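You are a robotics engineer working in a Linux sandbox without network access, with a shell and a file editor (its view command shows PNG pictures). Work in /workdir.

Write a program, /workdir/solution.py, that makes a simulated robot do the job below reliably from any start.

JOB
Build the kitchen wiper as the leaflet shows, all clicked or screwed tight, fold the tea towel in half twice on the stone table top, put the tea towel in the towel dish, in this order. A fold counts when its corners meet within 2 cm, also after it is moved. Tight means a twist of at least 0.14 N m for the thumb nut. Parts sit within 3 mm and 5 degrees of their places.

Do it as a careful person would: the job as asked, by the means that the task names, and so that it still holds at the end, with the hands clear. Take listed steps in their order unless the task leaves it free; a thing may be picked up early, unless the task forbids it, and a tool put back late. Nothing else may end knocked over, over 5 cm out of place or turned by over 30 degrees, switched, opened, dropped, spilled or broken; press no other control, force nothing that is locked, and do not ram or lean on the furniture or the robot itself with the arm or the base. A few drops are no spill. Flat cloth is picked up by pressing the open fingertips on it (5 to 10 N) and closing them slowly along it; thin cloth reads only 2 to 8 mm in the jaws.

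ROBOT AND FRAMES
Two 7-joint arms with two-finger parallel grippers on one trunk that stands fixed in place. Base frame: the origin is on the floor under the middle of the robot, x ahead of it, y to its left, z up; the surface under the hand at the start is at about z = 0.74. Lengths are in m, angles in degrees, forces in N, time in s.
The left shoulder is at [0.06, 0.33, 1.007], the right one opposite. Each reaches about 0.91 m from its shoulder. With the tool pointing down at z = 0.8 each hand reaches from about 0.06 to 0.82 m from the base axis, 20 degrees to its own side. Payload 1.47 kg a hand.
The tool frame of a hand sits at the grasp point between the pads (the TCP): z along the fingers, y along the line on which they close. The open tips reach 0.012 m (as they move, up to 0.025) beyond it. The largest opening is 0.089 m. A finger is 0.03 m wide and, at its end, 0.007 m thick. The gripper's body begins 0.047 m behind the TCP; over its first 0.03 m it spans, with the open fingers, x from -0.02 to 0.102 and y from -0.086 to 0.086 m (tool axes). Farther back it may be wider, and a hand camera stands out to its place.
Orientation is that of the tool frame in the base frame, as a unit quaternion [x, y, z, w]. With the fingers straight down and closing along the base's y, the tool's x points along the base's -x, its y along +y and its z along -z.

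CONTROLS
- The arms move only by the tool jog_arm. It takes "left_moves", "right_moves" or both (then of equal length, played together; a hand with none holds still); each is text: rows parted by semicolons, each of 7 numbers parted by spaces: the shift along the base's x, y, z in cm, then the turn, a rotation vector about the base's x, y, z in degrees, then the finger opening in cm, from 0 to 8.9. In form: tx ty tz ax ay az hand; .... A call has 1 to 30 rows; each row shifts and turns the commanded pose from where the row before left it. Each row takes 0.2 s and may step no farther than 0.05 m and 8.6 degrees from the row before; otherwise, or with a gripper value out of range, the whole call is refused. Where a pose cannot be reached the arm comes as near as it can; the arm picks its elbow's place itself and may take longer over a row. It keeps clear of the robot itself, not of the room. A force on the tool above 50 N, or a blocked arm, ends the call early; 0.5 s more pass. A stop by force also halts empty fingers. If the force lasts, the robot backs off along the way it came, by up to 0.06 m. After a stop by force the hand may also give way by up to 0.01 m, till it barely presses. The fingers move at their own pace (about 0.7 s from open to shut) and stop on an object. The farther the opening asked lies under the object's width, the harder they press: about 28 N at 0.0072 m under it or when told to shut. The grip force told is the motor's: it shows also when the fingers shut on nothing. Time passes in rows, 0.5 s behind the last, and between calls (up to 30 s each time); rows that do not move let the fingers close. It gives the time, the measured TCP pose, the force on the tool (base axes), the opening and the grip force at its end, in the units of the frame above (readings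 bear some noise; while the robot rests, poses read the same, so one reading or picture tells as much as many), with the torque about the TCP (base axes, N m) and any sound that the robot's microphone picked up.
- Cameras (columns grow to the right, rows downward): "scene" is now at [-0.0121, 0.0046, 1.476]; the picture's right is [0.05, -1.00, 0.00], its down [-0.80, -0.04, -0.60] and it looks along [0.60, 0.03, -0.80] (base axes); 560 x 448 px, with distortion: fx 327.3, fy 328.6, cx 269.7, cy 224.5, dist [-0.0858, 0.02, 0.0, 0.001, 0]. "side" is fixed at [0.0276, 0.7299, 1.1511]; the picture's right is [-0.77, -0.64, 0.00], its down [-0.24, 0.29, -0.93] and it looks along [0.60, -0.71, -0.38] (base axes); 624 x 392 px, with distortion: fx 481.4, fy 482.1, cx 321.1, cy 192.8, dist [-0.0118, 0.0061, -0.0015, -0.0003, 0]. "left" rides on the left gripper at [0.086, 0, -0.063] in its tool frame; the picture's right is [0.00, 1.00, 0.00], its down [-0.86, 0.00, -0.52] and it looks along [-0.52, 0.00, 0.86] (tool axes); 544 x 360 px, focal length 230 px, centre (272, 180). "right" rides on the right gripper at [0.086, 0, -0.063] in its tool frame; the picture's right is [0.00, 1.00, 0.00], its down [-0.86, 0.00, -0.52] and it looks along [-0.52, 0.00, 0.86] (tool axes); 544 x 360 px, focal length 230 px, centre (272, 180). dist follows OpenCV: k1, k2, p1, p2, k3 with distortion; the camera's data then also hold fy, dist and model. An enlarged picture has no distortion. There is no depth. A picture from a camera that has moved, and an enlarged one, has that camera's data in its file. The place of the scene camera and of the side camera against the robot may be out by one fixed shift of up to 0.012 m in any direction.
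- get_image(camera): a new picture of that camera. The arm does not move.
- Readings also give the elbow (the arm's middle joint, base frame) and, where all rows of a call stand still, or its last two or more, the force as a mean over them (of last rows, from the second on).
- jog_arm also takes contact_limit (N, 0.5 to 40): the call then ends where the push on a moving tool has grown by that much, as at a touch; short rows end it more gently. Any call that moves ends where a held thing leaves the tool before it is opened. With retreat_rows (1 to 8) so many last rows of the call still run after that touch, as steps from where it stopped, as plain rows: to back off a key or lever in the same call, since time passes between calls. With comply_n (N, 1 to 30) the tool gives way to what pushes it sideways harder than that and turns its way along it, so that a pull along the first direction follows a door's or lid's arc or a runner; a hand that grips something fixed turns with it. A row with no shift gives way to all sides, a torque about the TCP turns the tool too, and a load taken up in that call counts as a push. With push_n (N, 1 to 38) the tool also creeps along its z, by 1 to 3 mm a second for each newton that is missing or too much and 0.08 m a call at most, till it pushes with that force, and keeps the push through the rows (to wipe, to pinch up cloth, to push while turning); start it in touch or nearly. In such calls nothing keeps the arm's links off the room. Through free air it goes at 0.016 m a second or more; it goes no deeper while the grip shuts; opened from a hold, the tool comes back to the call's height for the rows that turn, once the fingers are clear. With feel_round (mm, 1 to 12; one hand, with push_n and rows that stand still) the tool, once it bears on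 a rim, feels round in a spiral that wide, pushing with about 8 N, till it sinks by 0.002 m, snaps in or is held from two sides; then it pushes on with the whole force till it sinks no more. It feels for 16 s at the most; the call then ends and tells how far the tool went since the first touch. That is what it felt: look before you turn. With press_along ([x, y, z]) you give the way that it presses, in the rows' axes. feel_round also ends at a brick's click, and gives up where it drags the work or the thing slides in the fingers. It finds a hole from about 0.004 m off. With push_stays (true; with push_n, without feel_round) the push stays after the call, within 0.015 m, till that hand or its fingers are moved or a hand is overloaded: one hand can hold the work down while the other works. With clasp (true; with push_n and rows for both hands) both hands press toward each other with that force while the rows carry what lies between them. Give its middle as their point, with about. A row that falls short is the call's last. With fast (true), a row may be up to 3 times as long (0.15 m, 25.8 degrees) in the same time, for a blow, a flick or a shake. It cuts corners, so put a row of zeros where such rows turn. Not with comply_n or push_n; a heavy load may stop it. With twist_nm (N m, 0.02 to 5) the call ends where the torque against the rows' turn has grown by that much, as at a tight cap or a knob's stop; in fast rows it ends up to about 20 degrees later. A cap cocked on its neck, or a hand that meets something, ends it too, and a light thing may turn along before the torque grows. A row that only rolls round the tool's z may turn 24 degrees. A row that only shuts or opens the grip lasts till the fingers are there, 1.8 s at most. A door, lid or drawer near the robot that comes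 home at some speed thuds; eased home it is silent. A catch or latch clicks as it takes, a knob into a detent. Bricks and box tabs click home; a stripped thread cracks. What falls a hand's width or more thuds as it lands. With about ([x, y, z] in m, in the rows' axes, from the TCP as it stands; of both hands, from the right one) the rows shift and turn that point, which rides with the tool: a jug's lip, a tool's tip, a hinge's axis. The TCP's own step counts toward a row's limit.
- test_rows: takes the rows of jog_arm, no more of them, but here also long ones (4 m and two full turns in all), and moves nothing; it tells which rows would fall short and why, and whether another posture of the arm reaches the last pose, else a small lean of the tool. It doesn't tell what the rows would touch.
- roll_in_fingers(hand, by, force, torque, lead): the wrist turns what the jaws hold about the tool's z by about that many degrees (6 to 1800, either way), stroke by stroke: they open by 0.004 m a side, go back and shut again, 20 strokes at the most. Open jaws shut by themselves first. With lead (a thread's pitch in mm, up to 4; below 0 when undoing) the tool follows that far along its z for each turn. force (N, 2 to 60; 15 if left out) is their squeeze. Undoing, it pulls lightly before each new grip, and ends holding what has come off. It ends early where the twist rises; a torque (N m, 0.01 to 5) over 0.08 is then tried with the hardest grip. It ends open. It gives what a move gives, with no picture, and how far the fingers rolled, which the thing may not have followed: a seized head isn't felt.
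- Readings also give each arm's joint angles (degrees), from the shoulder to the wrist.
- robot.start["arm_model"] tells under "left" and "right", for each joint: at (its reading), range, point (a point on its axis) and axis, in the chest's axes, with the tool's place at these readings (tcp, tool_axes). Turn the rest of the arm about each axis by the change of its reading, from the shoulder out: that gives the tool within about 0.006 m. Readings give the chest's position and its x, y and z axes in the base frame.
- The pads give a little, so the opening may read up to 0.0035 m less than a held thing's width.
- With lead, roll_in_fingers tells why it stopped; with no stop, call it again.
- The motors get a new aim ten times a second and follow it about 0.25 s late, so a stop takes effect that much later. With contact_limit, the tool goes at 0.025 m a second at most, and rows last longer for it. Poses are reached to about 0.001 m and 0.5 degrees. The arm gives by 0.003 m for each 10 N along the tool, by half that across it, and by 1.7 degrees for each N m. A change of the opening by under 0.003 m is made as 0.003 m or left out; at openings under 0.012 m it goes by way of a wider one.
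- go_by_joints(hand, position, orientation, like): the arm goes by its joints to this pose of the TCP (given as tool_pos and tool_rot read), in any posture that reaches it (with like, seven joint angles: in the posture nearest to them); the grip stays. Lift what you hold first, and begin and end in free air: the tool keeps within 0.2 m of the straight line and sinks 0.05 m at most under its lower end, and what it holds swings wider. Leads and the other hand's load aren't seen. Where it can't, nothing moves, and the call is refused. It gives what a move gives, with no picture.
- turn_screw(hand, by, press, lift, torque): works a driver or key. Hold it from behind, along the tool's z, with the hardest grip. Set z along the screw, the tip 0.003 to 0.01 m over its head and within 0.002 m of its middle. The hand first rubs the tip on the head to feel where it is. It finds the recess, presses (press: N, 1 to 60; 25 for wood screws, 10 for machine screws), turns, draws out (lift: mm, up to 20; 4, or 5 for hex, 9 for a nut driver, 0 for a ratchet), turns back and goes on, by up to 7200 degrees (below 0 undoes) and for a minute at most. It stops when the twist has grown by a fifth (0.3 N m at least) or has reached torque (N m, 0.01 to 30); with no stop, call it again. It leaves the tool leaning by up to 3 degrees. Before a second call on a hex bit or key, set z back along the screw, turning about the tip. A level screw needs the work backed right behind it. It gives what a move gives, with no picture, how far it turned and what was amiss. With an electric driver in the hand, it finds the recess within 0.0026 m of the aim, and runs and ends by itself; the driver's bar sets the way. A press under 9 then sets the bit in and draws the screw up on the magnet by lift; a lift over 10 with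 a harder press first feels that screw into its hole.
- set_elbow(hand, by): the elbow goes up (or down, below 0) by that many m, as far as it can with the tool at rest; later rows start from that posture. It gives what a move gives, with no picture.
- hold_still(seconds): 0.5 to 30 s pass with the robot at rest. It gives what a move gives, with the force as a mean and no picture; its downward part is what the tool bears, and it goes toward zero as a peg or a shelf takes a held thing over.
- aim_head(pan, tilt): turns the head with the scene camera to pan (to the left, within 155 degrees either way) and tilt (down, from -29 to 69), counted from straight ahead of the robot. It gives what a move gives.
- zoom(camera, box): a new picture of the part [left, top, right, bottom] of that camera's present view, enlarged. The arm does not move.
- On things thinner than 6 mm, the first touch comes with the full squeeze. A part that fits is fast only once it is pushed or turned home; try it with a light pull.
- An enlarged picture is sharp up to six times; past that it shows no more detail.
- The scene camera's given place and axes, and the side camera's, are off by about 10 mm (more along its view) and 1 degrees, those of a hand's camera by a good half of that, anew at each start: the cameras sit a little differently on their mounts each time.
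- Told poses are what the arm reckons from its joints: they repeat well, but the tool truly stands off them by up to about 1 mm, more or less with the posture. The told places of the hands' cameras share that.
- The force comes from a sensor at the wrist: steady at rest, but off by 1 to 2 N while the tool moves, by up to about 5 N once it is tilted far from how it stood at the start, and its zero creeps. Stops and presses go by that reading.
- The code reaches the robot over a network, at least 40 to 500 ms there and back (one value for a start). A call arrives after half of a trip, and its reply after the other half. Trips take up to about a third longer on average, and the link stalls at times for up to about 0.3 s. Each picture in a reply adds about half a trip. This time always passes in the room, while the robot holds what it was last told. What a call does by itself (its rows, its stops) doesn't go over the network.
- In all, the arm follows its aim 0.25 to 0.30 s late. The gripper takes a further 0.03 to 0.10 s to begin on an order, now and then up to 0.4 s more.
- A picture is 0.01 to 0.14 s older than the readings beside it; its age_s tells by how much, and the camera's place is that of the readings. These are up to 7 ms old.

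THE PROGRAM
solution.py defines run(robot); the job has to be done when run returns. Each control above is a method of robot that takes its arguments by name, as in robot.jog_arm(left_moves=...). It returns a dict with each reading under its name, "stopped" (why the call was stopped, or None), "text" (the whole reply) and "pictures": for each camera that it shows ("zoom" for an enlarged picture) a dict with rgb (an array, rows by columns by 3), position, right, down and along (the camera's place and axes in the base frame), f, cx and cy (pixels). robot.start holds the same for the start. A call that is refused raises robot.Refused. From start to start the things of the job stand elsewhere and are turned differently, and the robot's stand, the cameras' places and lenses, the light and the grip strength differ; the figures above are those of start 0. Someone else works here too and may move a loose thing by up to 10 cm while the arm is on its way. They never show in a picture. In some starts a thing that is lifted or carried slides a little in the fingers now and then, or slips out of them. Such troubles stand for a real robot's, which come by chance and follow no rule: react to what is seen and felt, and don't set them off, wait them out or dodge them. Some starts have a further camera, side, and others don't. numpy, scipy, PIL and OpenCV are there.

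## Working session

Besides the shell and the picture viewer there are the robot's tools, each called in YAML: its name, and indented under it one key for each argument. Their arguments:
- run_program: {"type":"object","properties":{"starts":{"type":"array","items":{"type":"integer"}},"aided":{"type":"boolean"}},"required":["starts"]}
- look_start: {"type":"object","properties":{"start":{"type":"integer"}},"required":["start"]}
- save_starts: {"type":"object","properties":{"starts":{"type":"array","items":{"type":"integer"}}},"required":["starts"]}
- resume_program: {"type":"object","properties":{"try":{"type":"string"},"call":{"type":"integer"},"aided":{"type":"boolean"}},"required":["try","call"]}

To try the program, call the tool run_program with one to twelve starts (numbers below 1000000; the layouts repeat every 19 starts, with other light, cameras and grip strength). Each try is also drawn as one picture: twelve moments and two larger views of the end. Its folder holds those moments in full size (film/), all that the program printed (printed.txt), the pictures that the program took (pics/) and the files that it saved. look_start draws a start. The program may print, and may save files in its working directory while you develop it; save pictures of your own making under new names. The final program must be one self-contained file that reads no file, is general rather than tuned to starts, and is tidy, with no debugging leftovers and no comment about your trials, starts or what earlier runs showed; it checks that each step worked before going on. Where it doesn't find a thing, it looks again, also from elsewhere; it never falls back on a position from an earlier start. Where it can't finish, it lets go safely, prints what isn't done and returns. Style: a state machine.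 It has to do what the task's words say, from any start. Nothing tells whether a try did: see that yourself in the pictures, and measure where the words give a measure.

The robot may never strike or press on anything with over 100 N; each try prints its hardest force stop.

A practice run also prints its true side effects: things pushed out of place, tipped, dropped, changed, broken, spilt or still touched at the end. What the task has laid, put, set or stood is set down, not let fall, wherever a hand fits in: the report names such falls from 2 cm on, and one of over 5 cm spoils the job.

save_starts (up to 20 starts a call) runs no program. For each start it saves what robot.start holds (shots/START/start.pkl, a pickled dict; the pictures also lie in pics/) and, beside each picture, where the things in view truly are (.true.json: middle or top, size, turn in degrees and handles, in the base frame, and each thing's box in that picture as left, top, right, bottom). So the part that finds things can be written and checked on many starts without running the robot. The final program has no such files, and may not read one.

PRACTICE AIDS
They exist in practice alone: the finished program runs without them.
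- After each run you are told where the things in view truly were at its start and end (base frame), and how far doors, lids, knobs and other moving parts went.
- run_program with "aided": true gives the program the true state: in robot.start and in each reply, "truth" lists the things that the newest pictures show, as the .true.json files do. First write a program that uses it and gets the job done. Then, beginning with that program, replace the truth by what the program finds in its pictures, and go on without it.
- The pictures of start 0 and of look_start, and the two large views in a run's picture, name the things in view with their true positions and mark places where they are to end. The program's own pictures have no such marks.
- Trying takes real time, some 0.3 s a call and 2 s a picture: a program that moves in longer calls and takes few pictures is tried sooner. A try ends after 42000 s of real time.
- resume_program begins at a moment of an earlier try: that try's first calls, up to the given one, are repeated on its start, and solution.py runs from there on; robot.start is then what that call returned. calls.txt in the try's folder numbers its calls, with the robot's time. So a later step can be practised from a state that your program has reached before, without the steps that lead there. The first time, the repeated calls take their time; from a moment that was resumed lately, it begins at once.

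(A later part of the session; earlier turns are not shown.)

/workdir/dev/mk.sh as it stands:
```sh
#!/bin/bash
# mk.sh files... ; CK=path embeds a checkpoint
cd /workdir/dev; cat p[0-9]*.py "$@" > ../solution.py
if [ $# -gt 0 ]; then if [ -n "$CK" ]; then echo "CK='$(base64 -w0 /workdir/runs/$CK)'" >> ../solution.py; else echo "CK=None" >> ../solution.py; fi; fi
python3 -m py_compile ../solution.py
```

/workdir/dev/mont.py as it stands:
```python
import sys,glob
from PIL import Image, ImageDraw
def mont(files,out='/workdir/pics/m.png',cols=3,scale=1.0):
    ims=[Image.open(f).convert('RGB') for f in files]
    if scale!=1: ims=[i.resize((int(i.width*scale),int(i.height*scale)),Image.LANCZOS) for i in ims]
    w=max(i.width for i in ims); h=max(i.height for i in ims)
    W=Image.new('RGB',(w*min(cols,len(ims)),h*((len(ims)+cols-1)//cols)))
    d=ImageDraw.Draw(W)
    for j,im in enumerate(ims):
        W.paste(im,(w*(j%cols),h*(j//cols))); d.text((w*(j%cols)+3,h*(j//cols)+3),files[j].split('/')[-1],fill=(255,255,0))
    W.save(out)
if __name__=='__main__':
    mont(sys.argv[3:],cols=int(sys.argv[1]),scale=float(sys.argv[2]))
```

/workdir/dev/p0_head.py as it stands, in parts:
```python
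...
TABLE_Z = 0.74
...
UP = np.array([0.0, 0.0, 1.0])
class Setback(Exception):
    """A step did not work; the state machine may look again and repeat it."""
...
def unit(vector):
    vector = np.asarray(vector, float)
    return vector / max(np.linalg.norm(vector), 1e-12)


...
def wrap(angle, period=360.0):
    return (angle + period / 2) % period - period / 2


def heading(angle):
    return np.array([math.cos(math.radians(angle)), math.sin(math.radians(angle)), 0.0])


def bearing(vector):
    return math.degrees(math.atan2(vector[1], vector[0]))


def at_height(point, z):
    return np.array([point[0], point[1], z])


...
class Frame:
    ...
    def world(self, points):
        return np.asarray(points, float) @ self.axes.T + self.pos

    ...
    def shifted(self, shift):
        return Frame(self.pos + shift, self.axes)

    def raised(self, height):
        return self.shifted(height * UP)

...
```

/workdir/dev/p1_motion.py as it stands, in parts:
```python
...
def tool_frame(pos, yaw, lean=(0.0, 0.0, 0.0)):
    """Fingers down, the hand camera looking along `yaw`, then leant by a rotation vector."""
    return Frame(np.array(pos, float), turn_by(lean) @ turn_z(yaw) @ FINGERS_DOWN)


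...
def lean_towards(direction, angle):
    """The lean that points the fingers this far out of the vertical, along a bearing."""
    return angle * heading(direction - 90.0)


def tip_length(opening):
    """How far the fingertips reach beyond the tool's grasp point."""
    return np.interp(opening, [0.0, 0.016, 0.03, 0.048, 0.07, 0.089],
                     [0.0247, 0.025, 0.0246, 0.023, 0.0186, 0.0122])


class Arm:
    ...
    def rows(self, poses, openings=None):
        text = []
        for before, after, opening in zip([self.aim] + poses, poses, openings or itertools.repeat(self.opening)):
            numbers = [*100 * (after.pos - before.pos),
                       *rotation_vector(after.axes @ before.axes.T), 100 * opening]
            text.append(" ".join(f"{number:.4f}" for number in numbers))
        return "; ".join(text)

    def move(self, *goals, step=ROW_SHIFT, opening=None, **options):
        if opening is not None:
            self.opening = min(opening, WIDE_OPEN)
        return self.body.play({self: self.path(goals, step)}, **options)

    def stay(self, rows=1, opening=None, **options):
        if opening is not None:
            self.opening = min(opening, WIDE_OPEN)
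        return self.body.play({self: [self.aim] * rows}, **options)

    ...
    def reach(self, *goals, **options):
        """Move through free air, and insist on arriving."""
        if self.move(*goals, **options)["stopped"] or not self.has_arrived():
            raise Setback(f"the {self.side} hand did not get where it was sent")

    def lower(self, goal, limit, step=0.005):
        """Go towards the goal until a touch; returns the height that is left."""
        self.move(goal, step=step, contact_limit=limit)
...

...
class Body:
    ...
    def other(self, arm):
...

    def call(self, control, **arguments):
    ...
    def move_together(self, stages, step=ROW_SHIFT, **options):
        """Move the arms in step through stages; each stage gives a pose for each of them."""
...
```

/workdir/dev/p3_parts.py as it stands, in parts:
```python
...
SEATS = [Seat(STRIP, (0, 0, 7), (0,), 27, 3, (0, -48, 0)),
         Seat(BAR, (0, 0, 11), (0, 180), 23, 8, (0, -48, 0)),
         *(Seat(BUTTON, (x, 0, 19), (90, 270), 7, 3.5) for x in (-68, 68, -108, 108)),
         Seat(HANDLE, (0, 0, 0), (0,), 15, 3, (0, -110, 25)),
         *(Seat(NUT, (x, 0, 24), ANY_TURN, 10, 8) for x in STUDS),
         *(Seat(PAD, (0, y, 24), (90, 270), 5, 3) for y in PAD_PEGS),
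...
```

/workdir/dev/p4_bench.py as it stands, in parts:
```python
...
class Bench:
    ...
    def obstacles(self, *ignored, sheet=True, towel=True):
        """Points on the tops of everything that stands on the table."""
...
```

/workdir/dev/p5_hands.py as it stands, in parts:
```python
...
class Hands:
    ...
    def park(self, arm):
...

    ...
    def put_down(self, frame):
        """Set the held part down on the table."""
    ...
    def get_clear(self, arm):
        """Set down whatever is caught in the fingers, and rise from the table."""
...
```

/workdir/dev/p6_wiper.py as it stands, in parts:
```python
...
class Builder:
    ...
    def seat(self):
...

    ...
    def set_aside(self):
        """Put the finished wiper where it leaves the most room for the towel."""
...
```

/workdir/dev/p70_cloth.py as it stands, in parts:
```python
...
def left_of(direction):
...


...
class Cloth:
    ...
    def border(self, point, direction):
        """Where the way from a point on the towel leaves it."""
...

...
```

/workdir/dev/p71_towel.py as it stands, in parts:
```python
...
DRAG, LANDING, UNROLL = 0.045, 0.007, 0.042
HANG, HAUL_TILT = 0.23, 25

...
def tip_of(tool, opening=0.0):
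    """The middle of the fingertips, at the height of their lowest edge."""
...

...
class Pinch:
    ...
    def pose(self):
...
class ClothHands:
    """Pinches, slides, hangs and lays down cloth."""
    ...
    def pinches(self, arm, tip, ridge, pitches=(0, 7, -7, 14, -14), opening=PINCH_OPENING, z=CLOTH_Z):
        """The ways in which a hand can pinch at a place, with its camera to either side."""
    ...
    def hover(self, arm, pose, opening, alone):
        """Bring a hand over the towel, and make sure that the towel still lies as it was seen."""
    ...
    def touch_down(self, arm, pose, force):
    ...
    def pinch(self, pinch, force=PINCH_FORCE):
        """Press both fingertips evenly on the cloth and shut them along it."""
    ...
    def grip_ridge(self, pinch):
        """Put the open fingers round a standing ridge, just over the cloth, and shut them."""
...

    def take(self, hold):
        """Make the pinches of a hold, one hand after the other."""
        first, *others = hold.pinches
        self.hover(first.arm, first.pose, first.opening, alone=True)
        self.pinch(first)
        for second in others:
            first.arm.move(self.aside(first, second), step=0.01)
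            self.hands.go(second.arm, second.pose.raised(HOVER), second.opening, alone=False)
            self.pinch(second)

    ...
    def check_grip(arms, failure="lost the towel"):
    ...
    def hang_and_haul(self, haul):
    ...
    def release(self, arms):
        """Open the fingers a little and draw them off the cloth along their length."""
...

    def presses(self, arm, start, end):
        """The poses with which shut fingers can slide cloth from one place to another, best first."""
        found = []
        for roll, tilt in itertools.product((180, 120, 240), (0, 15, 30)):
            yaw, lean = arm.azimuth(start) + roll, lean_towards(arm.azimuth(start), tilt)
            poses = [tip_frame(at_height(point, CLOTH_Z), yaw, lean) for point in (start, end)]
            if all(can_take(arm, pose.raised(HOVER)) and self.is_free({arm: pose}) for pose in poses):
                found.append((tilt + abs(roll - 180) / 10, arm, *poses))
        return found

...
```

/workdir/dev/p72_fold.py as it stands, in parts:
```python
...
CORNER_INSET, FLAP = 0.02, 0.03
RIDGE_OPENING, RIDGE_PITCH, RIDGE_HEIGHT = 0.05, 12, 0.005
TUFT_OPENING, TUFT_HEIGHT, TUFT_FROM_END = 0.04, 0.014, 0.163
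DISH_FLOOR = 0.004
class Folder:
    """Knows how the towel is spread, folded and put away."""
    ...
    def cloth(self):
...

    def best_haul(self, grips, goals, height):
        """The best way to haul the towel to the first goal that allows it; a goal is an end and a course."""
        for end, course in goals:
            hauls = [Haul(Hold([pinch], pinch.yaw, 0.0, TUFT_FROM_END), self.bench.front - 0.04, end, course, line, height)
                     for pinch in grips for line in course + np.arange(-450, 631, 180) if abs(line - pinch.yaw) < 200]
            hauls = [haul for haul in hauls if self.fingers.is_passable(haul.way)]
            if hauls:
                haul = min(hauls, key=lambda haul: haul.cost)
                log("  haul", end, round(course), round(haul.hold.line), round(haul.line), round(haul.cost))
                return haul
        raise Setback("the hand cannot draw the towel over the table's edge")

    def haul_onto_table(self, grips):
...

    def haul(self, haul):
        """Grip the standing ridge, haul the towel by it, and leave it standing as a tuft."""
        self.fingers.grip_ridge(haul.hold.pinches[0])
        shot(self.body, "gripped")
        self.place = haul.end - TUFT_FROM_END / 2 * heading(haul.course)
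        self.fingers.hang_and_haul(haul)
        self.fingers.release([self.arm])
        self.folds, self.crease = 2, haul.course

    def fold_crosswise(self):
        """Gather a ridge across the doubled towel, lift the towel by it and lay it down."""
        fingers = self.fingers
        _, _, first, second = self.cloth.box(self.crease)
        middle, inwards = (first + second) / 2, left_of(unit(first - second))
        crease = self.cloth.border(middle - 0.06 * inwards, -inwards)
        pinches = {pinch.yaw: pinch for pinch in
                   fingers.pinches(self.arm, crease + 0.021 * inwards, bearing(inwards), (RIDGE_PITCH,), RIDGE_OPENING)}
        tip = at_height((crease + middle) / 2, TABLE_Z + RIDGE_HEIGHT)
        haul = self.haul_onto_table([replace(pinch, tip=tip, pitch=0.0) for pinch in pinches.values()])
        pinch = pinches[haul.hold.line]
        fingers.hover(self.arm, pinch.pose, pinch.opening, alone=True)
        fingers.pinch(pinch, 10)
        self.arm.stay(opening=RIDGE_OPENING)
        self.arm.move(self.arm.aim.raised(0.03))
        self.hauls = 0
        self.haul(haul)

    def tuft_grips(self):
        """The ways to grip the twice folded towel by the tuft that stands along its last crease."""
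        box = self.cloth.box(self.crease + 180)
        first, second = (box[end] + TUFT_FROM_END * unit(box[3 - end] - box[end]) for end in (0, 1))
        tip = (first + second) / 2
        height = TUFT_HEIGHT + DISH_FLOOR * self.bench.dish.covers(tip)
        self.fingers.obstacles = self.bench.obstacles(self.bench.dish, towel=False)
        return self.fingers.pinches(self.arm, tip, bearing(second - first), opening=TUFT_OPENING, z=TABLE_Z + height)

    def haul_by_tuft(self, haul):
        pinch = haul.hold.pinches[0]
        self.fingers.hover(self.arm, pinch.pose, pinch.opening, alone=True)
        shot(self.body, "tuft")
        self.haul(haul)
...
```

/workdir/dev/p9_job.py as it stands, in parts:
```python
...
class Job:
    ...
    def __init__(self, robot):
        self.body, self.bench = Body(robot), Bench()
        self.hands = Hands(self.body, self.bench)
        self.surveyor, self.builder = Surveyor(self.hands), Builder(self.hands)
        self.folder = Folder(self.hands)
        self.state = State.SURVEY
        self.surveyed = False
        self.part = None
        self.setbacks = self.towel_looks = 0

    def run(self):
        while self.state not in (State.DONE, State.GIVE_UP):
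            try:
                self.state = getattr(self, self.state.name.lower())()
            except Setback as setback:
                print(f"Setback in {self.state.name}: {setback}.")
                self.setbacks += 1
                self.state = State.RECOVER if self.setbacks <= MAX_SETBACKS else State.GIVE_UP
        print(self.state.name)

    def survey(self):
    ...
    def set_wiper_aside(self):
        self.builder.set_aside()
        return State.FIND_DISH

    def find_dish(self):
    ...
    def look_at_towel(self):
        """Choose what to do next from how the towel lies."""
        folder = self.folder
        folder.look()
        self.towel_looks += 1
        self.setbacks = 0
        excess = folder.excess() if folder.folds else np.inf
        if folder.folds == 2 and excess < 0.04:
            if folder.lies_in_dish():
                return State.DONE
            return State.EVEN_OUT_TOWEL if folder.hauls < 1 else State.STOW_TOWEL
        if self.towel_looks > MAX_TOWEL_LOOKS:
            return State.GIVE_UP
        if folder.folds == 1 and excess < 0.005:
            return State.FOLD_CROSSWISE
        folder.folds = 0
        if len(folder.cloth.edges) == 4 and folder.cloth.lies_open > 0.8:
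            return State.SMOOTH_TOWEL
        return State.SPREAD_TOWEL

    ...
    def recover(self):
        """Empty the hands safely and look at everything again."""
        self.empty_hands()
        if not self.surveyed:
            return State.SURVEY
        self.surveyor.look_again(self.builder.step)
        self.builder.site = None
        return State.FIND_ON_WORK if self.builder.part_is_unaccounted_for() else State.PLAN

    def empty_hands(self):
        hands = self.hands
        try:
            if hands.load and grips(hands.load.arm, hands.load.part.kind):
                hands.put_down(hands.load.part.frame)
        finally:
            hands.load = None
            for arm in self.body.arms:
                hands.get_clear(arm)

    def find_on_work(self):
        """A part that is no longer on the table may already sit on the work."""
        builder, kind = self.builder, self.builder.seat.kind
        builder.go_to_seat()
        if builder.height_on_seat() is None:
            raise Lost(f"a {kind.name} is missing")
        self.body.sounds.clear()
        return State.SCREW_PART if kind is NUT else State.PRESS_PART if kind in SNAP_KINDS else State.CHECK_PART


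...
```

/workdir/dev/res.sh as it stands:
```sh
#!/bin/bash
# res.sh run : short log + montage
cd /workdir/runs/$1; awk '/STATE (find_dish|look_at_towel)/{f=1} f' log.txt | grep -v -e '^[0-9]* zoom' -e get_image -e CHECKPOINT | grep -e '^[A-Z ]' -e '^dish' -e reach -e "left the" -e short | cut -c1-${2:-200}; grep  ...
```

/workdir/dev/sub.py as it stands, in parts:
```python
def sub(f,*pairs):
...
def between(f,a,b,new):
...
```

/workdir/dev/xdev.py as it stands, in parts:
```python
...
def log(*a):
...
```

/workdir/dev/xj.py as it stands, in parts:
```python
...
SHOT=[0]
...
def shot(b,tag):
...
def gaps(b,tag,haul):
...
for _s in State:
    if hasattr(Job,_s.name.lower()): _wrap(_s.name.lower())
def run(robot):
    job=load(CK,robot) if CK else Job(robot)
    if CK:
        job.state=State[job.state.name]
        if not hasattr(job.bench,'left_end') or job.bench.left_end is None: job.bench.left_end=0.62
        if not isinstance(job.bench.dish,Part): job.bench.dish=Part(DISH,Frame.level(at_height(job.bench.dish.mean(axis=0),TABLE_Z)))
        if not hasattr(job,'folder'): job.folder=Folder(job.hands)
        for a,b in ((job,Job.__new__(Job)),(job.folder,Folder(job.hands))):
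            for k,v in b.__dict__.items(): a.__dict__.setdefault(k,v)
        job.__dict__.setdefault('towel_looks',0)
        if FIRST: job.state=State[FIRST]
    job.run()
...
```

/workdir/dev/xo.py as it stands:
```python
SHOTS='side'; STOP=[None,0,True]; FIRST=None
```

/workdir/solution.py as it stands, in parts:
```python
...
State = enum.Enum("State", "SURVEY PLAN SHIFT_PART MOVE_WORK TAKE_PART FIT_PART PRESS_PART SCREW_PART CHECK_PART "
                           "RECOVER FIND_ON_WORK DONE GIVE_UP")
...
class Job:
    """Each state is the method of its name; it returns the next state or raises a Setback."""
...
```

View /workdir/pics/m.png

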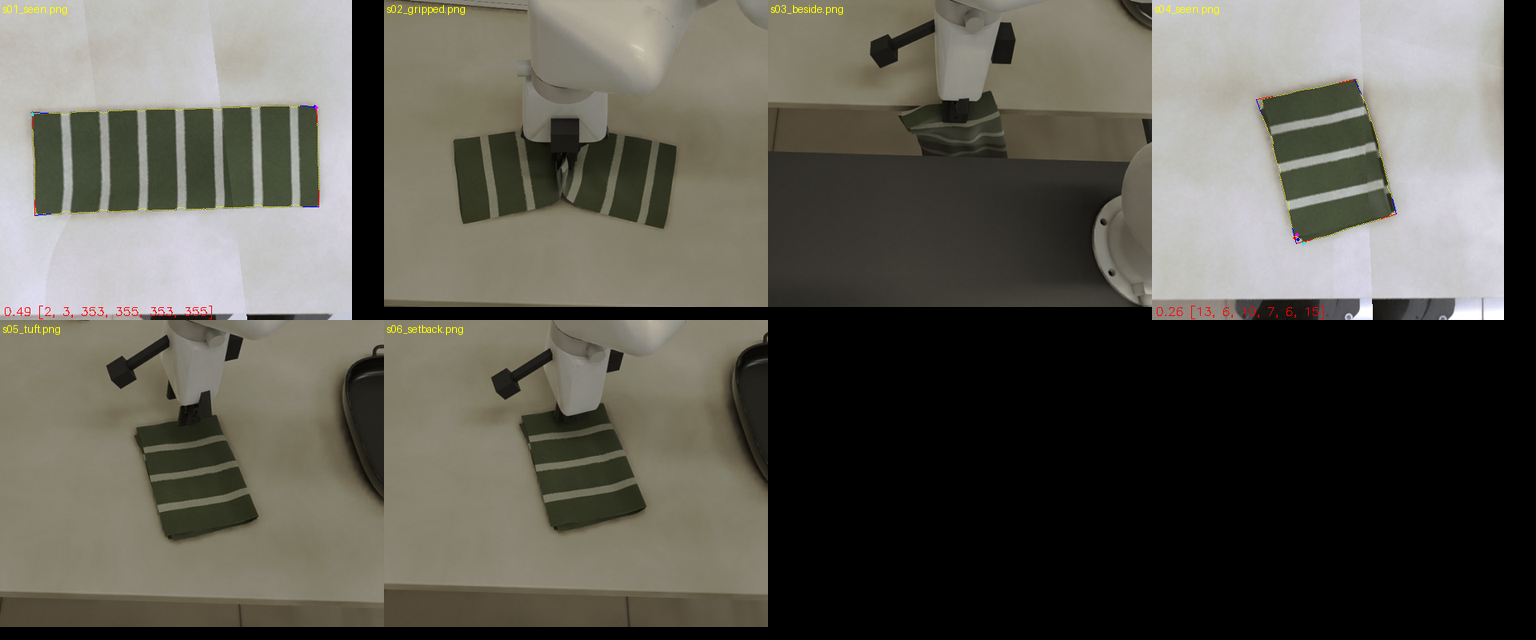

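```bash
cd /workdir/runs; for r in 053 054 055 056 057 058; do grep -H -e "RESULT seen" ${r}_start6/log.txt | tail -n +2 | cut -c1-170; done; for r in 046 047; do echo "== $r"; awk '/^def run\(robot\)/{n++} n>=2' ${r}_start6/solution.py | grep -v "^CK=" | tail -32 | cut -c1-260; grep -e RESULT -e CORNERS ${r}_start6/log.txt | cut -c1-200 | head -14; done
```

```text
053_start6/log.txt:RESULT seen [ 0.516 -0.012] open 0.25/0.26 merits [0.91, 0.8, 0.97] edges 0 true [26, 2, 7, 26, 26, 8] top 21
054_start6/log.txt:RESULT seen [ 0.513 -0.013] open 0.24/0.27 merits [0.95, 0.93, 0.97] edges 0 true [21, 2, 5, 22, 21, 6] top 21
== 046
    v=View(b.call('get_image',camera=cam)['pictures'][cam]); u=v.project(np.array(p)); w=min(half*v.focal/v.camera.local(np.array(p))[2],v.size[1]/1.6-1); h=w*.8
    u=np.clip(u,[w,h],v.size-[w,h]); pic=b.call('zoom',camera=cam,box=[round(u[0]-w),round(u[1]-h),round(u[0]+w),round(u[1]+h)])['pictures']['zoom']
    cv2.imwrite('s%02d_%s.png'%(SHOT[0],tag),np.asarray(pic['rgb'])[...,2::-1]); c=np.array(truth(b,'tea towel')[0]['own_corners']); log('SIDE',tag,c.tolist(),gaps(c)); return c
def stretch(b,L,R,limit=1.5,most=0.02):
    d=unit(at_height(L.aim.pos-R.aim.pos,0)); b.play({L:[L.aim]*2,R:[R.aim]*2})
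    both(b,[(L.aim.shifted(most*d),R.aim.shifted(-most*d))],step=0.002,contact_limit=limit)
    log('RESULT stretched',distance(L.pose.pos,R.pose.pos),L.force,R.force)
def rel(b,tag,d,o=None):
    b.call('get_image',camera='scene'); t=truth(b,'tea towel')
    if not t: b.call('get_image',camera='right'); t=truth(b,'tea towel')
    c=np.array(t[0]['own_corners']); e=np.array([-d[1],d[0],0]); m=c-c.mean(axis=0)
    log('RESULT',tag,'along',(m@d*1000).round().astype(int),'across',(m@e*1000).round().astype(int),'z',(c[:,2]*1000-740).round().astype(int),'max',round(1000*spatial.distance.pdist(c).max()),'open',t[0]['lies_open'],'top',t[0]['top_z'], '' if o is None else '
    return c
def laid(tip,yaw,d,lean):
    t=tool_frame([0,0,0],yaw,lean_towards(bearing(-d),lean)); return t.shifted(tip-t.world([0,0,0.0247]))
def run(robot):
    job,b,L,R=fresh(robot,631)
    pl,m,c=top(job,R,(0.41,-0.135),'start',0.15)
    pts=pl.points(m); mid=pts.mean(axis=0); d=np.r_[np.linalg.eigh(np.cov(pts[:,:2].T))[1][:,1],0]; d*=-np.sign(d[1]); yaw=bearing(d)-90
    e=edge(pl,m,mid,d); rel(b,'start',d)
    o=0.045; inner=e-0.028*d
    def at(o,z): return tool_frame(at_height(inner+d*o/2,z+tip_length(o)),yaw)
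    job.hands.go(R,at(o,0.79),o); R.lower(at(o,0.735),2); z=R.pose.pos[2]-tip_length(o); log('RESULT touch',z); side(b,'touch',at_height(e,0.75),0.1)
    ops=[*np.linspace(o,0.0,10)[1:],0.0]
    b.call('jog_arm',right_moves=R.rows([at(k,z) for k in ops],ops)); R.aim=R.pose; R.opening=0.0; log('RESULT width',R.width)
    rel(b,'gripped',d); side(b,'gripped',at_height(e,0.75),0.1); hsnap(job,R,'gripped',R.pose.pos-0.03*UP,0.08)
    p0=at_height(inner,0.74)-0.19*d
    def go(pts,step=0.012): R.reach(*[laid(p0+s*d+h*UP,yaw,d,ln) for s,h,ln in pts],step=step)
    go([(0.13,0.12,0),(0.07,0.2,0),(0,0.2,0)]); R.stay(4); rel(b,'hang',d); side(b,'hang',R.pose.pos-0.1*UP,0.15)
    go([(0,0.17,0),(0.12,0.08,10),(0.2,0.008,25)]); rel(b,'laid',d)
    R.stay(2,opening=0.016); R.reach(R.aim.shifted(0.02*d+0.04*UP),R.aim.shifted(0.02*d+0.1*UP)); rel(b,'free',d); side(b,'free',at_height(R.pose.pos-0.1*d,0.75),0.13)
    top(job,R,p0+0.13*d,'fold2',0.15)
RESULT start along [ 1 -8 -5 12] across [ 9 -7 -2  0] z [1 7 1 1] max 22 open 0.27 top 0.768 
RESULT touch 0.7447333333333334
RESULT width 0.0043
RESULT gripped along [ 25 -16 -13   4] across [ 22 -11  -7  -4] z [1 7 1 1] max 53 open 0.26 top 0.78 
RESULT hang along [-20  -1  12   9] across [ 26 -16  -8  -2] z [95 24 28 45] max 85 open 0.09 top 0.966 
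RESULT laid along [ 27 -38 -33  44] across [ 29 -14  -4 -10] z [1 6 1 1] max 82 open 0.26 top 0.776 
RESULT free along [ 25 -37 -32  44] across [ 28 -14  -4 -10] z [1 6 1 1] max 82 open 0.28 top 0.773 
== 047
def stretch(b,L,R,limit=1.5,most=0.02):
    d=unit(at_height(L.aim.pos-R.aim.pos,0)); b.play({L:[L.aim]*2,R:[R.aim]*2})
    both(b,[(L.aim.shifted(most*d),R.aim.shifted(-most*d))],step=0.002,contact_limit=limit)
    log('RESULT stretched',distance(L.pose.pos,R.pose.pos),L.force,R.force)
def rel(b,tag,d,o=None):
    b.call('get_image',camera='scene'); t=truth(b,'tea towel')
    if not t: b.call('get_image',camera='right'); t=truth(b,'tea towel')
    c=np.array(t[0]['own_corners']); e=np.array([-d[1],d[0],0]); m=c-c.mean(axis=0)
    log('RESULT',tag,'along',(m@d*1000).round().astype(int),'across',(m@e*1000).round().astype(int),'z',(c[:,2]*1000-740).round().astype(int),'max',round(1000*spatial.distance.pdist(c).max()),'open',t[0]['lies_open'],'top',t[0]['top_z'], '' if o is None else '
    return c
def laid(tip,yaw,d,lean):
    t=tool_frame([0,0,0],yaw,lean_towards(bearing(-d),lean)); return t.shifted(tip-t.world([0,0,0.0247]))
def stroke(b,pin,pp,arm,p,q,force=2.5,hold=10):
    d=unit(at_height(q-p,0))
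    def yaw_for(a,p,away): return min((bearing(d)+90,bearing(d)-90),key=lambda y:abs(a.roll(tool_frame(p,y))-180))
    for a,x in((pin,pp),(arm,p)):
        y=yaw_for(a,x,0); a.reach(tool_frame(at_height(a.aim.pos,max(0.83,a.aim.pos[2])),*yaw_and_lean(a.aim)),tool_frame(at_height(x,0.83),y),tool_frame(at_height(x,0.785),y),opening=0.0)
        a.lower(tool_frame(at_height(x,0.758),y),2)
        a.push(hold if a is pin else force,**({'push_stays':True} if a is pin else {}))
    r=arm.move(arm.aim.shifted(at_height(q-p,0)),step=0.006,push_n=force); log('RESULT stroke',arm.force,pin.force,r['stopped'])
    arm.back_off(0.03); pin.back_off(0.03)
def sides(c): log('RESULT sides',[round(1000*distance(c[i],c[(i+1)%4])) for i in range(4)],[round(1000*distance(c[i],c[i+2])) for i in range(2)])
def run(robot):
    job,b,L,R=fresh(robot,524)
    c=snap(b,'start',(0.5,0,0.74),0.22); sides(c)
    d=unit(at_height(c[3]-c[1],0)); stroke(b,R,c[3]-0.3*d,L,c[3]-0.06*d,c[3]+0.035*d); away(b)
    c=snap(b,'diag3',(0.5,0,0.74),0.22); sides(c)
    d=unit(at_height(c[2]-c[0],0)); stroke(b,L,c[2]-0.3*d,R,c[2]-0.06*d,c[2]+0.03*d); away(b)
    c=snap(b,'diag2',(0.5,0,0.74),0.22); sides(c)
    d=unit(at_height(c[2]-c[3],0)); i=unit(at_height(c[0]-c[3],0))*0.017; stroke(b,L,c[3]+0.02*d+i,R,c[2]-0.05*d+i,c[2]+0.015*d+i); away(b)
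    c=snap(b,'edge',(0.5,0,0.74),0.22); sides(c)
    top(job,R,c.mean(axis=0),'flat',0.22,z=1.08); save(job,b,'flat')
RESULT sides [252, 340, 228, 341] [427, 405]
RESULT stroke [-7.8 -3.9  4.9] [5.  2.7 8.2] None
RESULT sides [253, 338, 216, 317] [405, 399]
```

```bash
cd /workdir/dev
sed -i 's/RIDGE_HEIGHT = 0.05, 12, 0.005/RIDGE_HEIGHT = 0.05, 12, 0.007/' p72_fold.py
cat > xs.py <<'E'
def close_up(b,tag):
    SHOT[0]+=1; pic=b.call('zoom',camera='right',box=[152,150,392,330])['pictures']['zoom']
    cv2.imwrite('s%02d_%s.png'%(SHOT[0],tag),cv2.resize(np.asarray(pic['rgb'])[...,2::-1],(440,330),interpolation=cv2.INTER_AREA))
VAR=[(0.028,0.04,3,5),(0.028,0.04,3,5),(0.035,0.048,3,5),(0.022,0.036,3,5)]
def scoop(self):
    if not VAR: raise Setback('end')
    bite,o,force,tilt=VAR.pop(0); arm=self.arm; b=self.body; F=self.fingers; log('LAY scoop',bite,o,force,tilt)
    box=self.cloth.box(self.crease+180); first,second=(box[e]+(0.178-bite)*unit(box[3-e]-box[e]) for e in (0,1))
    inner=(first+second)/2; ahead=-left_of(unit(second-first))*-1; course=bearing(ahead)
    grips=F.pinches(arm,inner,bearing(second-first),opening=o,z=0.746); h=self.haul_onto_table(grips); yaw=h.hold.line
    def at(o,z):
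        t=tool_frame([0,0,0],yaw,lean_towards(course+180,tilt)); s=-np.sign(t.axes[:,1]@ahead)
        return t.shifted(at_height(inner,z)-t.world([0,s*o/2,tip_length(o)]))
    F.hover(arm,at(o,0.746),o,True); arm.reach(at(o,0.765)); close_up(b,'over')
    arm.lower(at(o,0.740),force); z=0.740+arm.pose.pos[2]-at(o,0.740).pos[2]; log('LAY touch',round(z*1000-740,1),arm.force); gaps(b,'touch',h)
    ops=[*np.arange(o-0.004,0.0115,-0.004)]
    poses=[at(k,z) for k in ops]+[at(0.006,z)]*2; ops=[o]+ops+[0.0]
    b.call('jog_arm',right_moves=arm.rows(poses,ops)); arm.aim=poses[-1]; arm.opening=0.0
    gaps(b,'scooped',h); close_up(b,'scooped'); F.check_grip([arm])
    self.place=h.end-TUFT_FROM_END/2*heading(h.course); F.hang_and_haul(h); close_up(b,'landed'); F.release([arm]); self.crease=h.course
Folder.even_out=scoop
_g=ClothHands.release
def rel(self,arms): _g(self,arms); close_up(self.body,'free')
ClothHands.release=rel
Job.find_dish=lambda self:State.LOOK_AT_TOWEL
E
echo "SHOTS=False; STOP=[None,0,True]; FIRST=None" > xo.py; CK=051_start6/ck0742.pkl ./mk.sh xdev.py xj.py xo.py xs.py
```

```text
(no output)
```

resume_program:
  try: "051_start6"
  call: 742
  aided: true

```text
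start 6: the program crashed; ended at 1272 s after 63 calls; force stops 0; side effects: green towel is still touched; picture: runs/061_start6/film.png
truly, at the start (base frame, m): wiper head middle [0.381, 0.098, 0.757], turned 94.0 degrees; rubber strip middle [0.311, 0.15, 0.746], turned -90.0 degrees; clamp bar middle [0.536, 0.048, 0.744], turned 89.0 degrees; wiper handle middle [0.462, 0.379, 0.754], turned -92.0 degrees; black button middle [0.578, 0.269, 0.745], turned -177.0 degrees; black button middle [0.315, 0.471, 0.745], turned 37.0 degrees; black button middle [0.312, 0.308, 0.745], turned 93.0 degrees; black button middle [0.659, 0.348, 0.745], turned -73.0 degrees; thumb nut middle [0.661, 0.491, 0.746], turned 47.0 degrees; thumb nut middle [0.298, 0.386, 0.746], turned -62.0 degrees; grip pad middle [0.251, 0.221, 0.745], turned -22.0 degrees; grip pad middle [0.521, 0.232, 0.745], turned 87.0 degrees; hanging eyelet middle [0.622, 0.299, 0.749], turned 33.0 degrees; tea towel middle [0.495, -0.135, 0.755], its own corners [[0.447, -0.034, 0.741], [0.415, -0.105, 0.741], [0.559, -0.286, 0.741], [0.616, -0.106, 0.741]], 41% lying open; stone table top top [0.59, 0.0, 0.74], turned -90.0 degrees; towel dish top [0.483, -0.445, 0.744], turned -84.0 degrees
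truly, at the end (base frame, m): wiper head middle [0.377, 0.402, 0.757], turned 179.0 degrees; rubber strip middle [0.377, 0.398, 0.753], turned -1.0 degrees; clamp bar middle [0.377, 0.402, 0.755], turned 179.0 degrees; wiper handle middle [0.378, 0.495, 0.755], turned 0.0 degrees; black button middle [0.445, 0.4, 0.765], turned -128.0 degrees; black button middle [0.485, 0.399, 0.765], turned 45.0 degrees; black button middle [0.309, 0.403, 0.765], turned 159.0 degrees; black button middle [0.269, 0.404, 0.765], turned -45.0 degrees; thumb nut middle [0.401, 0.401, 0.77], turned 77.0 degrees; thumb nut middle [0.353, 0.402, 0.77], turned -17.0 degrees; grip pad middle [0.379, 0.539, 0.769], turned 68.0 degrees; grip pad middle [0.378, 0.503, 0.769], turned 156.0 degrees; hanging eyelet middle [0.379, 0.587, 0.756], turned 102.0 degrees; tea towel middle [0.381, -0.102, 0.745], its own corners [[0.292, -0.048, 0.748], [0.292, -0.05, 0.746], [0.299, -0.045, 0.742], [0.3, -0.047, 0.741]], 25% lying open; stone table top top [0.59, 0.0, 0.74], turned -90.0 degrees; towel dish middle [0.483, -0.445, 0.759], turned -84.0 degrees
Traceback (most recent call last):
  File "solution.py", line 3005, in run
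    job.run()
    ~~~~~~~^^
  File "solution.py", line 2710, in run
    self.state = getattr(self, self.state.name.lower())()
                 ~~~~~~~~~~~~~~~~~~~~~~~~~~~~~~~~~~~~~~^^
  File "solution.py", line 2983, in g
    try: r=f(self)
           ~^^^^^^
  File "solution.py", line 2850, in even_out_towel
    self.folder.even_out()
    ~~~~~~~~~~~~~~~~~~~~^^
  File "solution.py", line 3031, in scoop
    self.place=h.end-TUFT_FROM_END/2*heading(h.course); F.hang_and_haul(h); close_up(b,'landed'); F.release([arm]); self.crease=h.course
                                                        ~~~~~~~~~~~~~~~^^^
  File "solution.py", line 2277, in hang_and_haul
    gaps(self.body, "landed", haul)
    ~~~~^^^^^^^^^^^^^^^^^^^^^^^^^^^
  File "solution.py", line 2960, in gaps
    log('LAY',tag,'max %.0f'%(D*1000),'ahead',((c-tip)@heading(haul.course)*1000).round(),'side',((c-tip)@heading(haul.course+90)*1000).round(),'z',((c[:,2]-0.74)*1000).round(),b.right.width,d and d[0]['top'])
                                                                                                                                                                                                     ~~~~^^^^^^^
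KeyError: 'top'
```

```bash
cd /workdir/dev; ./res.sh 061_start6 130 5 0.8 | grep -v -e STATE -e hover -e "  haul"
```

```text
RESULT seen [ 0.427 -0.   ] open 0.49/0.53 merits [0.93, 0.9, 0.93, 0.91] edges 2 true [2, 3, 353, 355, 353, 355] top 9
  size [354.7213 125.0792 355.4608 125.513 ]
  uneven -0.35 [0.536  0.763  0.6743]
LAY hang max 17 ahead [-18. -18.  -5.  -4.] side [56. 46. 50. 47.] z [72. 64. 67. 68.] 0.0041 [0.483, -0.445, 0.744]
LAY hauled max 10 ahead [-149. -149. -145. -142.] side [56. 55. 53. 52.] z [7. 5. 3. 1.] 0.0041 [0.483, -0.445, 0.744]
LAY landed max 11 ahead [-157. -156. -153. -149.] side [56. 55. 53. 52.] z [7. 5. 3. 1.] 0.0043 [0.483, -0.445, 0.744]
RESULT seen [ 0.39  -0.104] open 0.26/0.26 merits [0.96, 0.95, 0.96, 0.93] edges 0 true [2, 5, 5, 10, 6, 9] top 17
  size [128.991  179.914  130.1283 177.888 ]
LAY scoop 0.028 0.04 3 5
LAY touch 4.7 [ 0.4 -0.5  1.8]
LAY touch max 10 ahead [-174. -175. -171. -167.] side [56. 55. 53. 52.] z [7. 5. 3. 1.] 0.04 [0.483, -0.445, 0.744]
LAY scooped max 9 ahead [-161. -162. -158. -155.] side [55. 54. 52. 51.] z [7. 5. 3. 1.] 0.0049 [0.483, -0.445, 0.744]
LAY hang max 23 ahead [-20. -16.  -7.   0.] side [65. 53. 63. 57.] z [76. 68. 70. 68.] 0.0049 []
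LAY hauled max 11 ahead [-152. -151. -145. -144.] side [52. 50. 55. 53.] z [8. 6. 2. 1.] 0.0049 [0.483, -0.445, 0.744]
742 780 
    log('LAY',tag,'max %.0f'%(D*1000),'ahead',((c-tip)@heading(haul.course)*1000).round(),'side',((c-tip)@heading(haul.course+90)*1000).round(),'z',((c[:,2]-0.74)*1000).round(),b.right.width,d and d[0
                                                                                                                                                                                                     ~~~
KeyError: 'top'
```

View /workdir/pics/m.png

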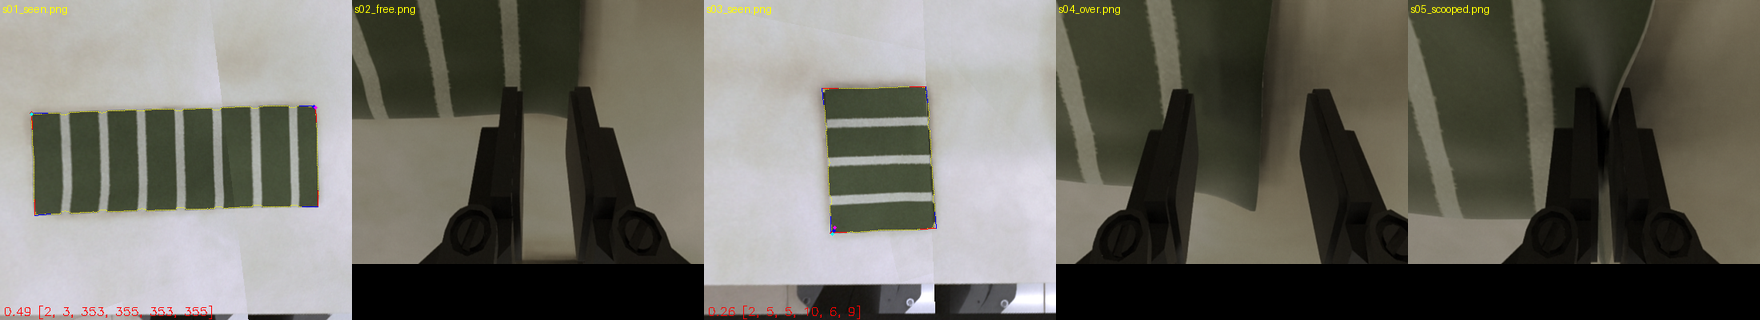

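```bash
cd /workdir/dev
cat > /tmp/e.py <<'E'
from sub import *
sub('xj.py',("d and d[0]['top'])","d and d[0].get('top',d[0].get('centre'))[:2])"))
sub('p71_towel.py',('''    def take(self, hold):''','''    def scoop(self, pinch, outwards):
        """Hold folded cloth down with one finger, and fold its crease up against that finger with the other."""
        arm = pinch.arm
        tool = tool_frame(np.zeros(3), pinch.yaw, lean_towards(pinch.yaw, pinch.pitch) + lean_towards(outwards + 180, 4))
        side = -np.sign(tool.axes[:, 1] @ heading(outwards))
        openings = np.arange(pinch.opening, 0.0115, -0.004)
        poses = [tool.shifted(pinch.tip - tool.world([0, side * opening / 2, tip_length(opening)]))
                 for opening in [*openings, 0.006, 0.006]]
        self.hover(arm, poses[0], pinch.opening, alone=True)
        arm.reach(poses[0].raised(0.02))
        self.touch_down(arm, poses[0], 3)
        poses = [pose.raised(arm.pose.pos[2] - poses[0].pos[2]) for pose in poses[1:]]
        self.body.call("jog_arm", **{f"{arm.side}_moves": arm.rows(poses, [*openings, 0.0])})
        arm.aim, arm.opening = poses[-1], 0.0
        self.check_grip([arm], "did not scoop up the towel")

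    def take(self, hold):'''),
('''    def presses(self, arm, start, end):''','''    def put_down(self):
        """Lay whatever the hands still hold of the towel on the table, and let go of it."""
        arms = [arm for arm in self.body.arms if arm.holds_something]
        if not arms:
            return
        tip = np.mean([tip_of(arm.aim) for arm in arms], axis=0)
        if tip[2] > TABLE_Z + 0.03 or tip[0] < self.bench.front:
            for arm in set(self.body.arms) - set(arms):
                self.hands.get_clear(arm)
                self.hands.park(arm)
            over = np.array([self.bench.front + 0.1, np.clip(tip[1], -0.1, 0.1), max(tip[2], TABLE_Z + 0.07)])
            shifts = [at_height(tip, over[2]) - tip, over - tip]
            self.body.move_together([{arm: arm.aim.shifted(shift) for arm in arms} for shift in shifts], 0.02)
            shift = np.array([0.15, 0.0, TABLE_Z + TUFT_HEIGHT - over[2]])
            self.body.move_together([{arm: arm.aim.shifted(shift) for arm in arms}], 0.012, contact_limit=5)
        self.release(arms)

    def presses(self, arm, start, end):'''),
('''HANG, HAUL_TILT = 0.23, 25''','''HANG, HAUL_TILT, TUFT_HEIGHT = 0.23, 25, 0.014'''))
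sub('p72_fold.py',('TUFT_OPENING, TUFT_HEIGHT, TUFT_FROM_END = 0.04, 0.014, 0.163','SCOOP_OPENING, SCOOP_BITE, TAIL = 0.04, 0.028, 0.157'),('TUFT_FROM_END), self.bench','TAIL), self.bench'),
('''    def best_haul(self, grips, goals, height):''','''    def best_haul(self, grips, goals, height):'''))
between('p72_fold.py','    def haul(self, haul)',None,'''    def haul(self, haul):
        self.place = haul.end - 0.07 * heading(haul.course)
        self.fingers.hang_and_haul(haul)
        self.fingers.release([self.arm])
        self.folds, self.crease = 2, haul.course

    def fold_crosswise(self):
        """Gather a ridge across the doubled towel, lift the towel by it and haul it onto the table.

        The half that ends on top has the longer way round, so the ridge lies a little towards it.
        """
        fingers = self.fingers
        _, _, first, second = self.cloth.box(self.crease)
        middle, inwards = (first + second) / 2, left_of(unit(first - second))
        crease = self.cloth.border(middle - 0.06 * inwards, -inwards)
        pinches = {pinch.yaw: pinch for pinch in
                   fingers.pinches(self.arm, crease + 0.021 * inwards, bearing(inwards), (RIDGE_PITCH,), RIDGE_OPENING)}
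        tip = at_height((crease + middle) / 2, TABLE_Z + RIDGE_HEIGHT)
        haul = self.haul_onto_table([replace(pinch, tip=tip, pitch=0.0) for pinch in pinches.values()])
        pinch, (grip,) = pinches[haul.hold.line], haul.hold.pinches
        for place in (pinch.tip, grip.tip):
            place -= 0.0025 * heading(haul.course + haul.hold.line - haul.line)
        fingers.hover(self.arm, pinch.pose, pinch.opening, alone=True)
        fingers.pinch(pinch, 10)
        self.arm.stay(opening=RIDGE_OPENING)
        self.arm.move(self.arm.aim.raised(0.03))
        fingers.grip_ridge(grip)
        shot(self.body, "gripped")
        self.hauls = 0
        self.haul(haul)

    def scoop_and_haul(self, choose):
        """Scoop the twice folded towel up by its last crease; `choose` gives the haul for the possible grips."""
        box = self.cloth.box(self.crease + 180)
        first, second = (box[end] + (TOWEL_LENGTH / 2 - SCOOP_BITE) * unit(box[3 - end] - box[end]) for end in (0, 1))
        tip, ridge = (first + second) / 2, bearing(second - first)
        self.fingers.obstacles = self.bench.obstacles(self.bench.dish, towel=False)
        haul = choose(self.fingers.pinches(self.arm, tip, ridge, opening=SCOOP_OPENING, z=TABLE_Z + 0.006))
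        self.fingers.scoop(haul.hold.pinches[0], ridge + 90)
        self.haul(haul)

    def even_out(self):
        """Haul the twice folded towel onto the table once more, which lines its layers up."""
        self.hauls += 1
        self.scoop_and_haul(self.haul_onto_table)

    def stow(self):
        """Haul the twice folded towel from the table's edge over the rim into the dish."""
        dish = self.bench.dish.frame
        courses = np.clip(wrap(dish.yaw, 180) / 2, -15, 15) + np.array([0, 6, -6, 12, -12])
        goals = [(dish.pos + 0.07 * heading(course) + (TUFT_HEIGHT + DISH_FLOOR) * UP, course) for course in courses]
        self.scoop_and_haul(lambda grips: self.best_haul(grips, goals, 0.07))
''')
sub('p9_job.py',('State.EVEN_OUT_TOWEL if folder.hauls < 1 else','State.EVEN_OUT_TOWEL if excess > 0.008 and folder.hauls < 2 else'),
('''        print(self.state.name)
''','''        if self.state is State.GIVE_UP:
            self.give_up()
        else:
            print("The wiper is built, and the folded tea towel lies in its dish.")
'''),
('''            return State.SURVEY
        self.surveyor''','''            return State.SURVEY
        if self.wiper_is_aside:
            return State.FIND_DISH
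        self.surveyor'''),
('''        self.builder.set_aside()
''','''        self.builder.set_aside()
        self.wiper_is_aside = True
'''),
('self.surveyed = False','self.surveyed = self.wiper_is_aside = False'),
('''            if hands.load and grips(''','''            if self.wiper_is_aside:
                self.folder.fingers.put_down()
            elif hands.load and grips('''),
('''    def find_on_work(self):''','''    def give_up(self):
        """Let go safely, and tell what is not done."""
        try:
            self.empty_hands()
        except Setback as setback:
            print(f"Setback while letting go: {setback}.")
        undone = [f"fitting the {seat.kind.name}" for seat in SEATS[self.builder.step:]]
        undone += ["the first fold", "the second fold"][self.folder.folds:]
        print("Not done:", ", ".join([*undone, "putting the tea towel in its dish."]))

    def find_on_work(self):'''))
sub('xj.py',("job.__dict__.setdefault('towel_looks',0)","job.__dict__.setdefault('towel_looks',0); job.__dict__.setdefault('wiper_is_aside',(FIRST or job.state.name) in ('FIND_DISH','LOOK_AT_TOWEL'))"),
("    if hasattr(Job,_s.name.lower()): _wrap","    if hasattr(Job,_s.name.lower()) and _s.name!='GIVE_UP': _wrap"))
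E
PYTHONPATH=. python3 /tmp/e.py; echo "SHOTS='scene'; STOP=[None,0,True]; FIRST=None" > xo.py; CK=051_start6/ck0742.pkl ./mk.sh xdev.py xj.py xo.py
```

```text
(no output)
```

resume_program:
  try: "051_start6"
  call: 742
  aided: true

```text
start 6: the program ran to its end; ended at 1292 s after 87 calls; force stops 0; side effects: none; picture: runs/062_start6/film.png
truly, at the start (base frame, m): wiper head middle [0.381, 0.098, 0.757], turned 94.0 degrees; rubber strip middle [0.311, 0.15, 0.746], turned -90.0 degrees; clamp bar middle [0.536, 0.048, 0.744], turned 89.0 degrees; wiper handle middle [0.462, 0.379, 0.754], turned -92.0 degrees; black button middle [0.578, 0.269, 0.745], turned -177.0 degrees; black button middle [0.315, 0.471, 0.745], turned 37.0 degrees; black button middle [0.312, 0.308, 0.745], turned 93.0 degrees; black button middle [0.659, 0.348, 0.745], turned -73.0 degrees; thumb nut middle [0.661, 0.491, 0.746], turned 47.0 degrees; thumb nut middle [0.298, 0.386, 0.746], turned -62.0 degrees; grip pad middle [0.251, 0.221, 0.745], turned -22.0 degrees; grip pad middle [0.521, 0.232, 0.745], turned 87.0 degrees; hanging eyelet middle [0.622, 0.299, 0.749], turned 33.0 degrees; tea towel middle [0.495, -0.135, 0.755], its own corners [[0.447, -0.034, 0.741], [0.415, -0.105, 0.741], [0.559, -0.286, 0.741], [0.616, -0.106, 0.741]], 41% lying open; stone table top top [0.59, 0.0, 0.74], turned -90.0 degrees; towel dish top [0.483, -0.445, 0.744], turned -84.0 degrees
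truly, at the end (base frame, m): wiper head middle [0.377, 0.402, 0.757], turned 179.0 degrees; rubber strip middle [0.377, 0.398, 0.753], turned -1.0 degrees; clamp bar middle [0.377, 0.402, 0.755], turned 179.0 degrees; wiper handle middle [0.378, 0.495, 0.755], turned 0.0 degrees; black button middle [0.445, 0.4, 0.765], turned -128.0 degrees; black button middle [0.485, 0.399, 0.765], turned 45.0 degrees; black button middle [0.309, 0.403, 0.765], turned 159.0 degrees; black button middle [0.269, 0.404, 0.765], turned -45.0 degrees; thumb nut middle [0.401, 0.401, 0.77], turned 77.0 degrees; thumb nut middle [0.353, 0.402, 0.77], turned -17.0 degrees; grip pad middle [0.379, 0.539, 0.769], turned 68.0 degrees; grip pad middle [0.378, 0.503, 0.769], turned 156.0 degrees; hanging eyelet middle [0.379, 0.587, 0.756], turned 102.0 degrees; tea towel middle [0.483, -0.444, 0.748], its own corners [[0.392, -0.393, 0.752], [0.391, -0.394, 0.751], [0.396, -0.389, 0.746], [0.401, -0.389, 0.745]], 27% lying open; stone table top top [0.59, 0.0, 0.74], turned -90.0 degrees; towel dish top [0.483, -0.445, 0.744], turned -84.0 degrees
the towel dish was not found
The wiper is built, and the folded tea towel lies in its dish.
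```

```bash
cd /workdir/dev; ./res.sh 062_start6 130 6 0.7 | grep -v -e STATE -e "  haul"
```

```text
RESULT seen [ 0.427 -0.   ] open 0.49/0.53 merits [0.92, 0.95, 0.95, 0.92] edges 2 true [2, 3, 353, 355, 353, 355] top 9
  size [354.4556 124.9298 355.9605 125.7475]
  hover 0.003
  uneven 0.15 [0.7085 1.2773 1.0211]
CORNERS gripped [[459, 167, 4], [458, 168, 3], [468, -161, 2], [467, -161, 4]] tip [428.   2.   5.] 0.0041
LAY hang max 18 ahead [-17. -14.  -3.  -1.] side [51. 40. 45. 43.] z [71. 63. 66. 68.] 0.0041 [0.483, -0.445]
CORNERS beside [[187, -48, -123], [191, -58, -132], [203, -53, -129], [206, -56, -127]] tip [ 204. -100.   35.] 0.0041
LAY hauled max 10 ahead [-150. -151. -146. -142.] side [48. 47. 48. 47.] z [7. 6. 2. 1.] 0.0041 [0.483, -0.445]
LAY landed max 10 ahead [-158. -159. -154. -150.] side [46. 45. 47. 46.] z [7. 6. 2. 1.] 0.0041 [0.483, -0.445]
dish [ 0.4849 -0.4453  0.74  ] -173.87034028027634 0.8597616865261228
RESULT seen [ 0.392 -0.107] open 0.26/0.26 merits [0.96, 0.94, 0.97, 0.97] edges 0 true [2, 4, 7, 10, 6, 10] top 16
  size [129.558  181.0163 127.6598 176.1221]
  hover 0.079
LAY hang max 19 ahead [-12.  -7.   0.   4.] side [65. 53. 62. 58.] z [75. 65. 68. 68.] 0.0043 [0.483, -0.445]
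CORNERS beside [[187, -396, -85], [193, -408, -94], [201, -398, -92], [205, -402, -92]] tip [ 204. -461.   70.] 0.0043
LAY hauled max 14 ahead [-134. -133. -126. -122.] side [56. 54. 59. 59.] z [13. 11.  6.  5.] 0.0043 [0.483, -0.445]
LAY landed max 14 ahead [-162. -161. -156. -151.] side [56. 55. 60. 60.] z [12. 11.  6.  5.] 0.0043 [0.483, -0.445]
dish [ 0.2113 -0.2946  0.74  ] 103.57401976632973 0.05991440798858773
SETBACK the towel dish was not found
CORNERS setback [[392, -393, 12], [391, -394, 11], [396, -389, 6], [401, -389, 5]] tip [ 484. -385.  295.] 0.0888
742 783 791 819 
the towel dish was not found
The wiper is built, and the folded tea towel lies in its dish.
```

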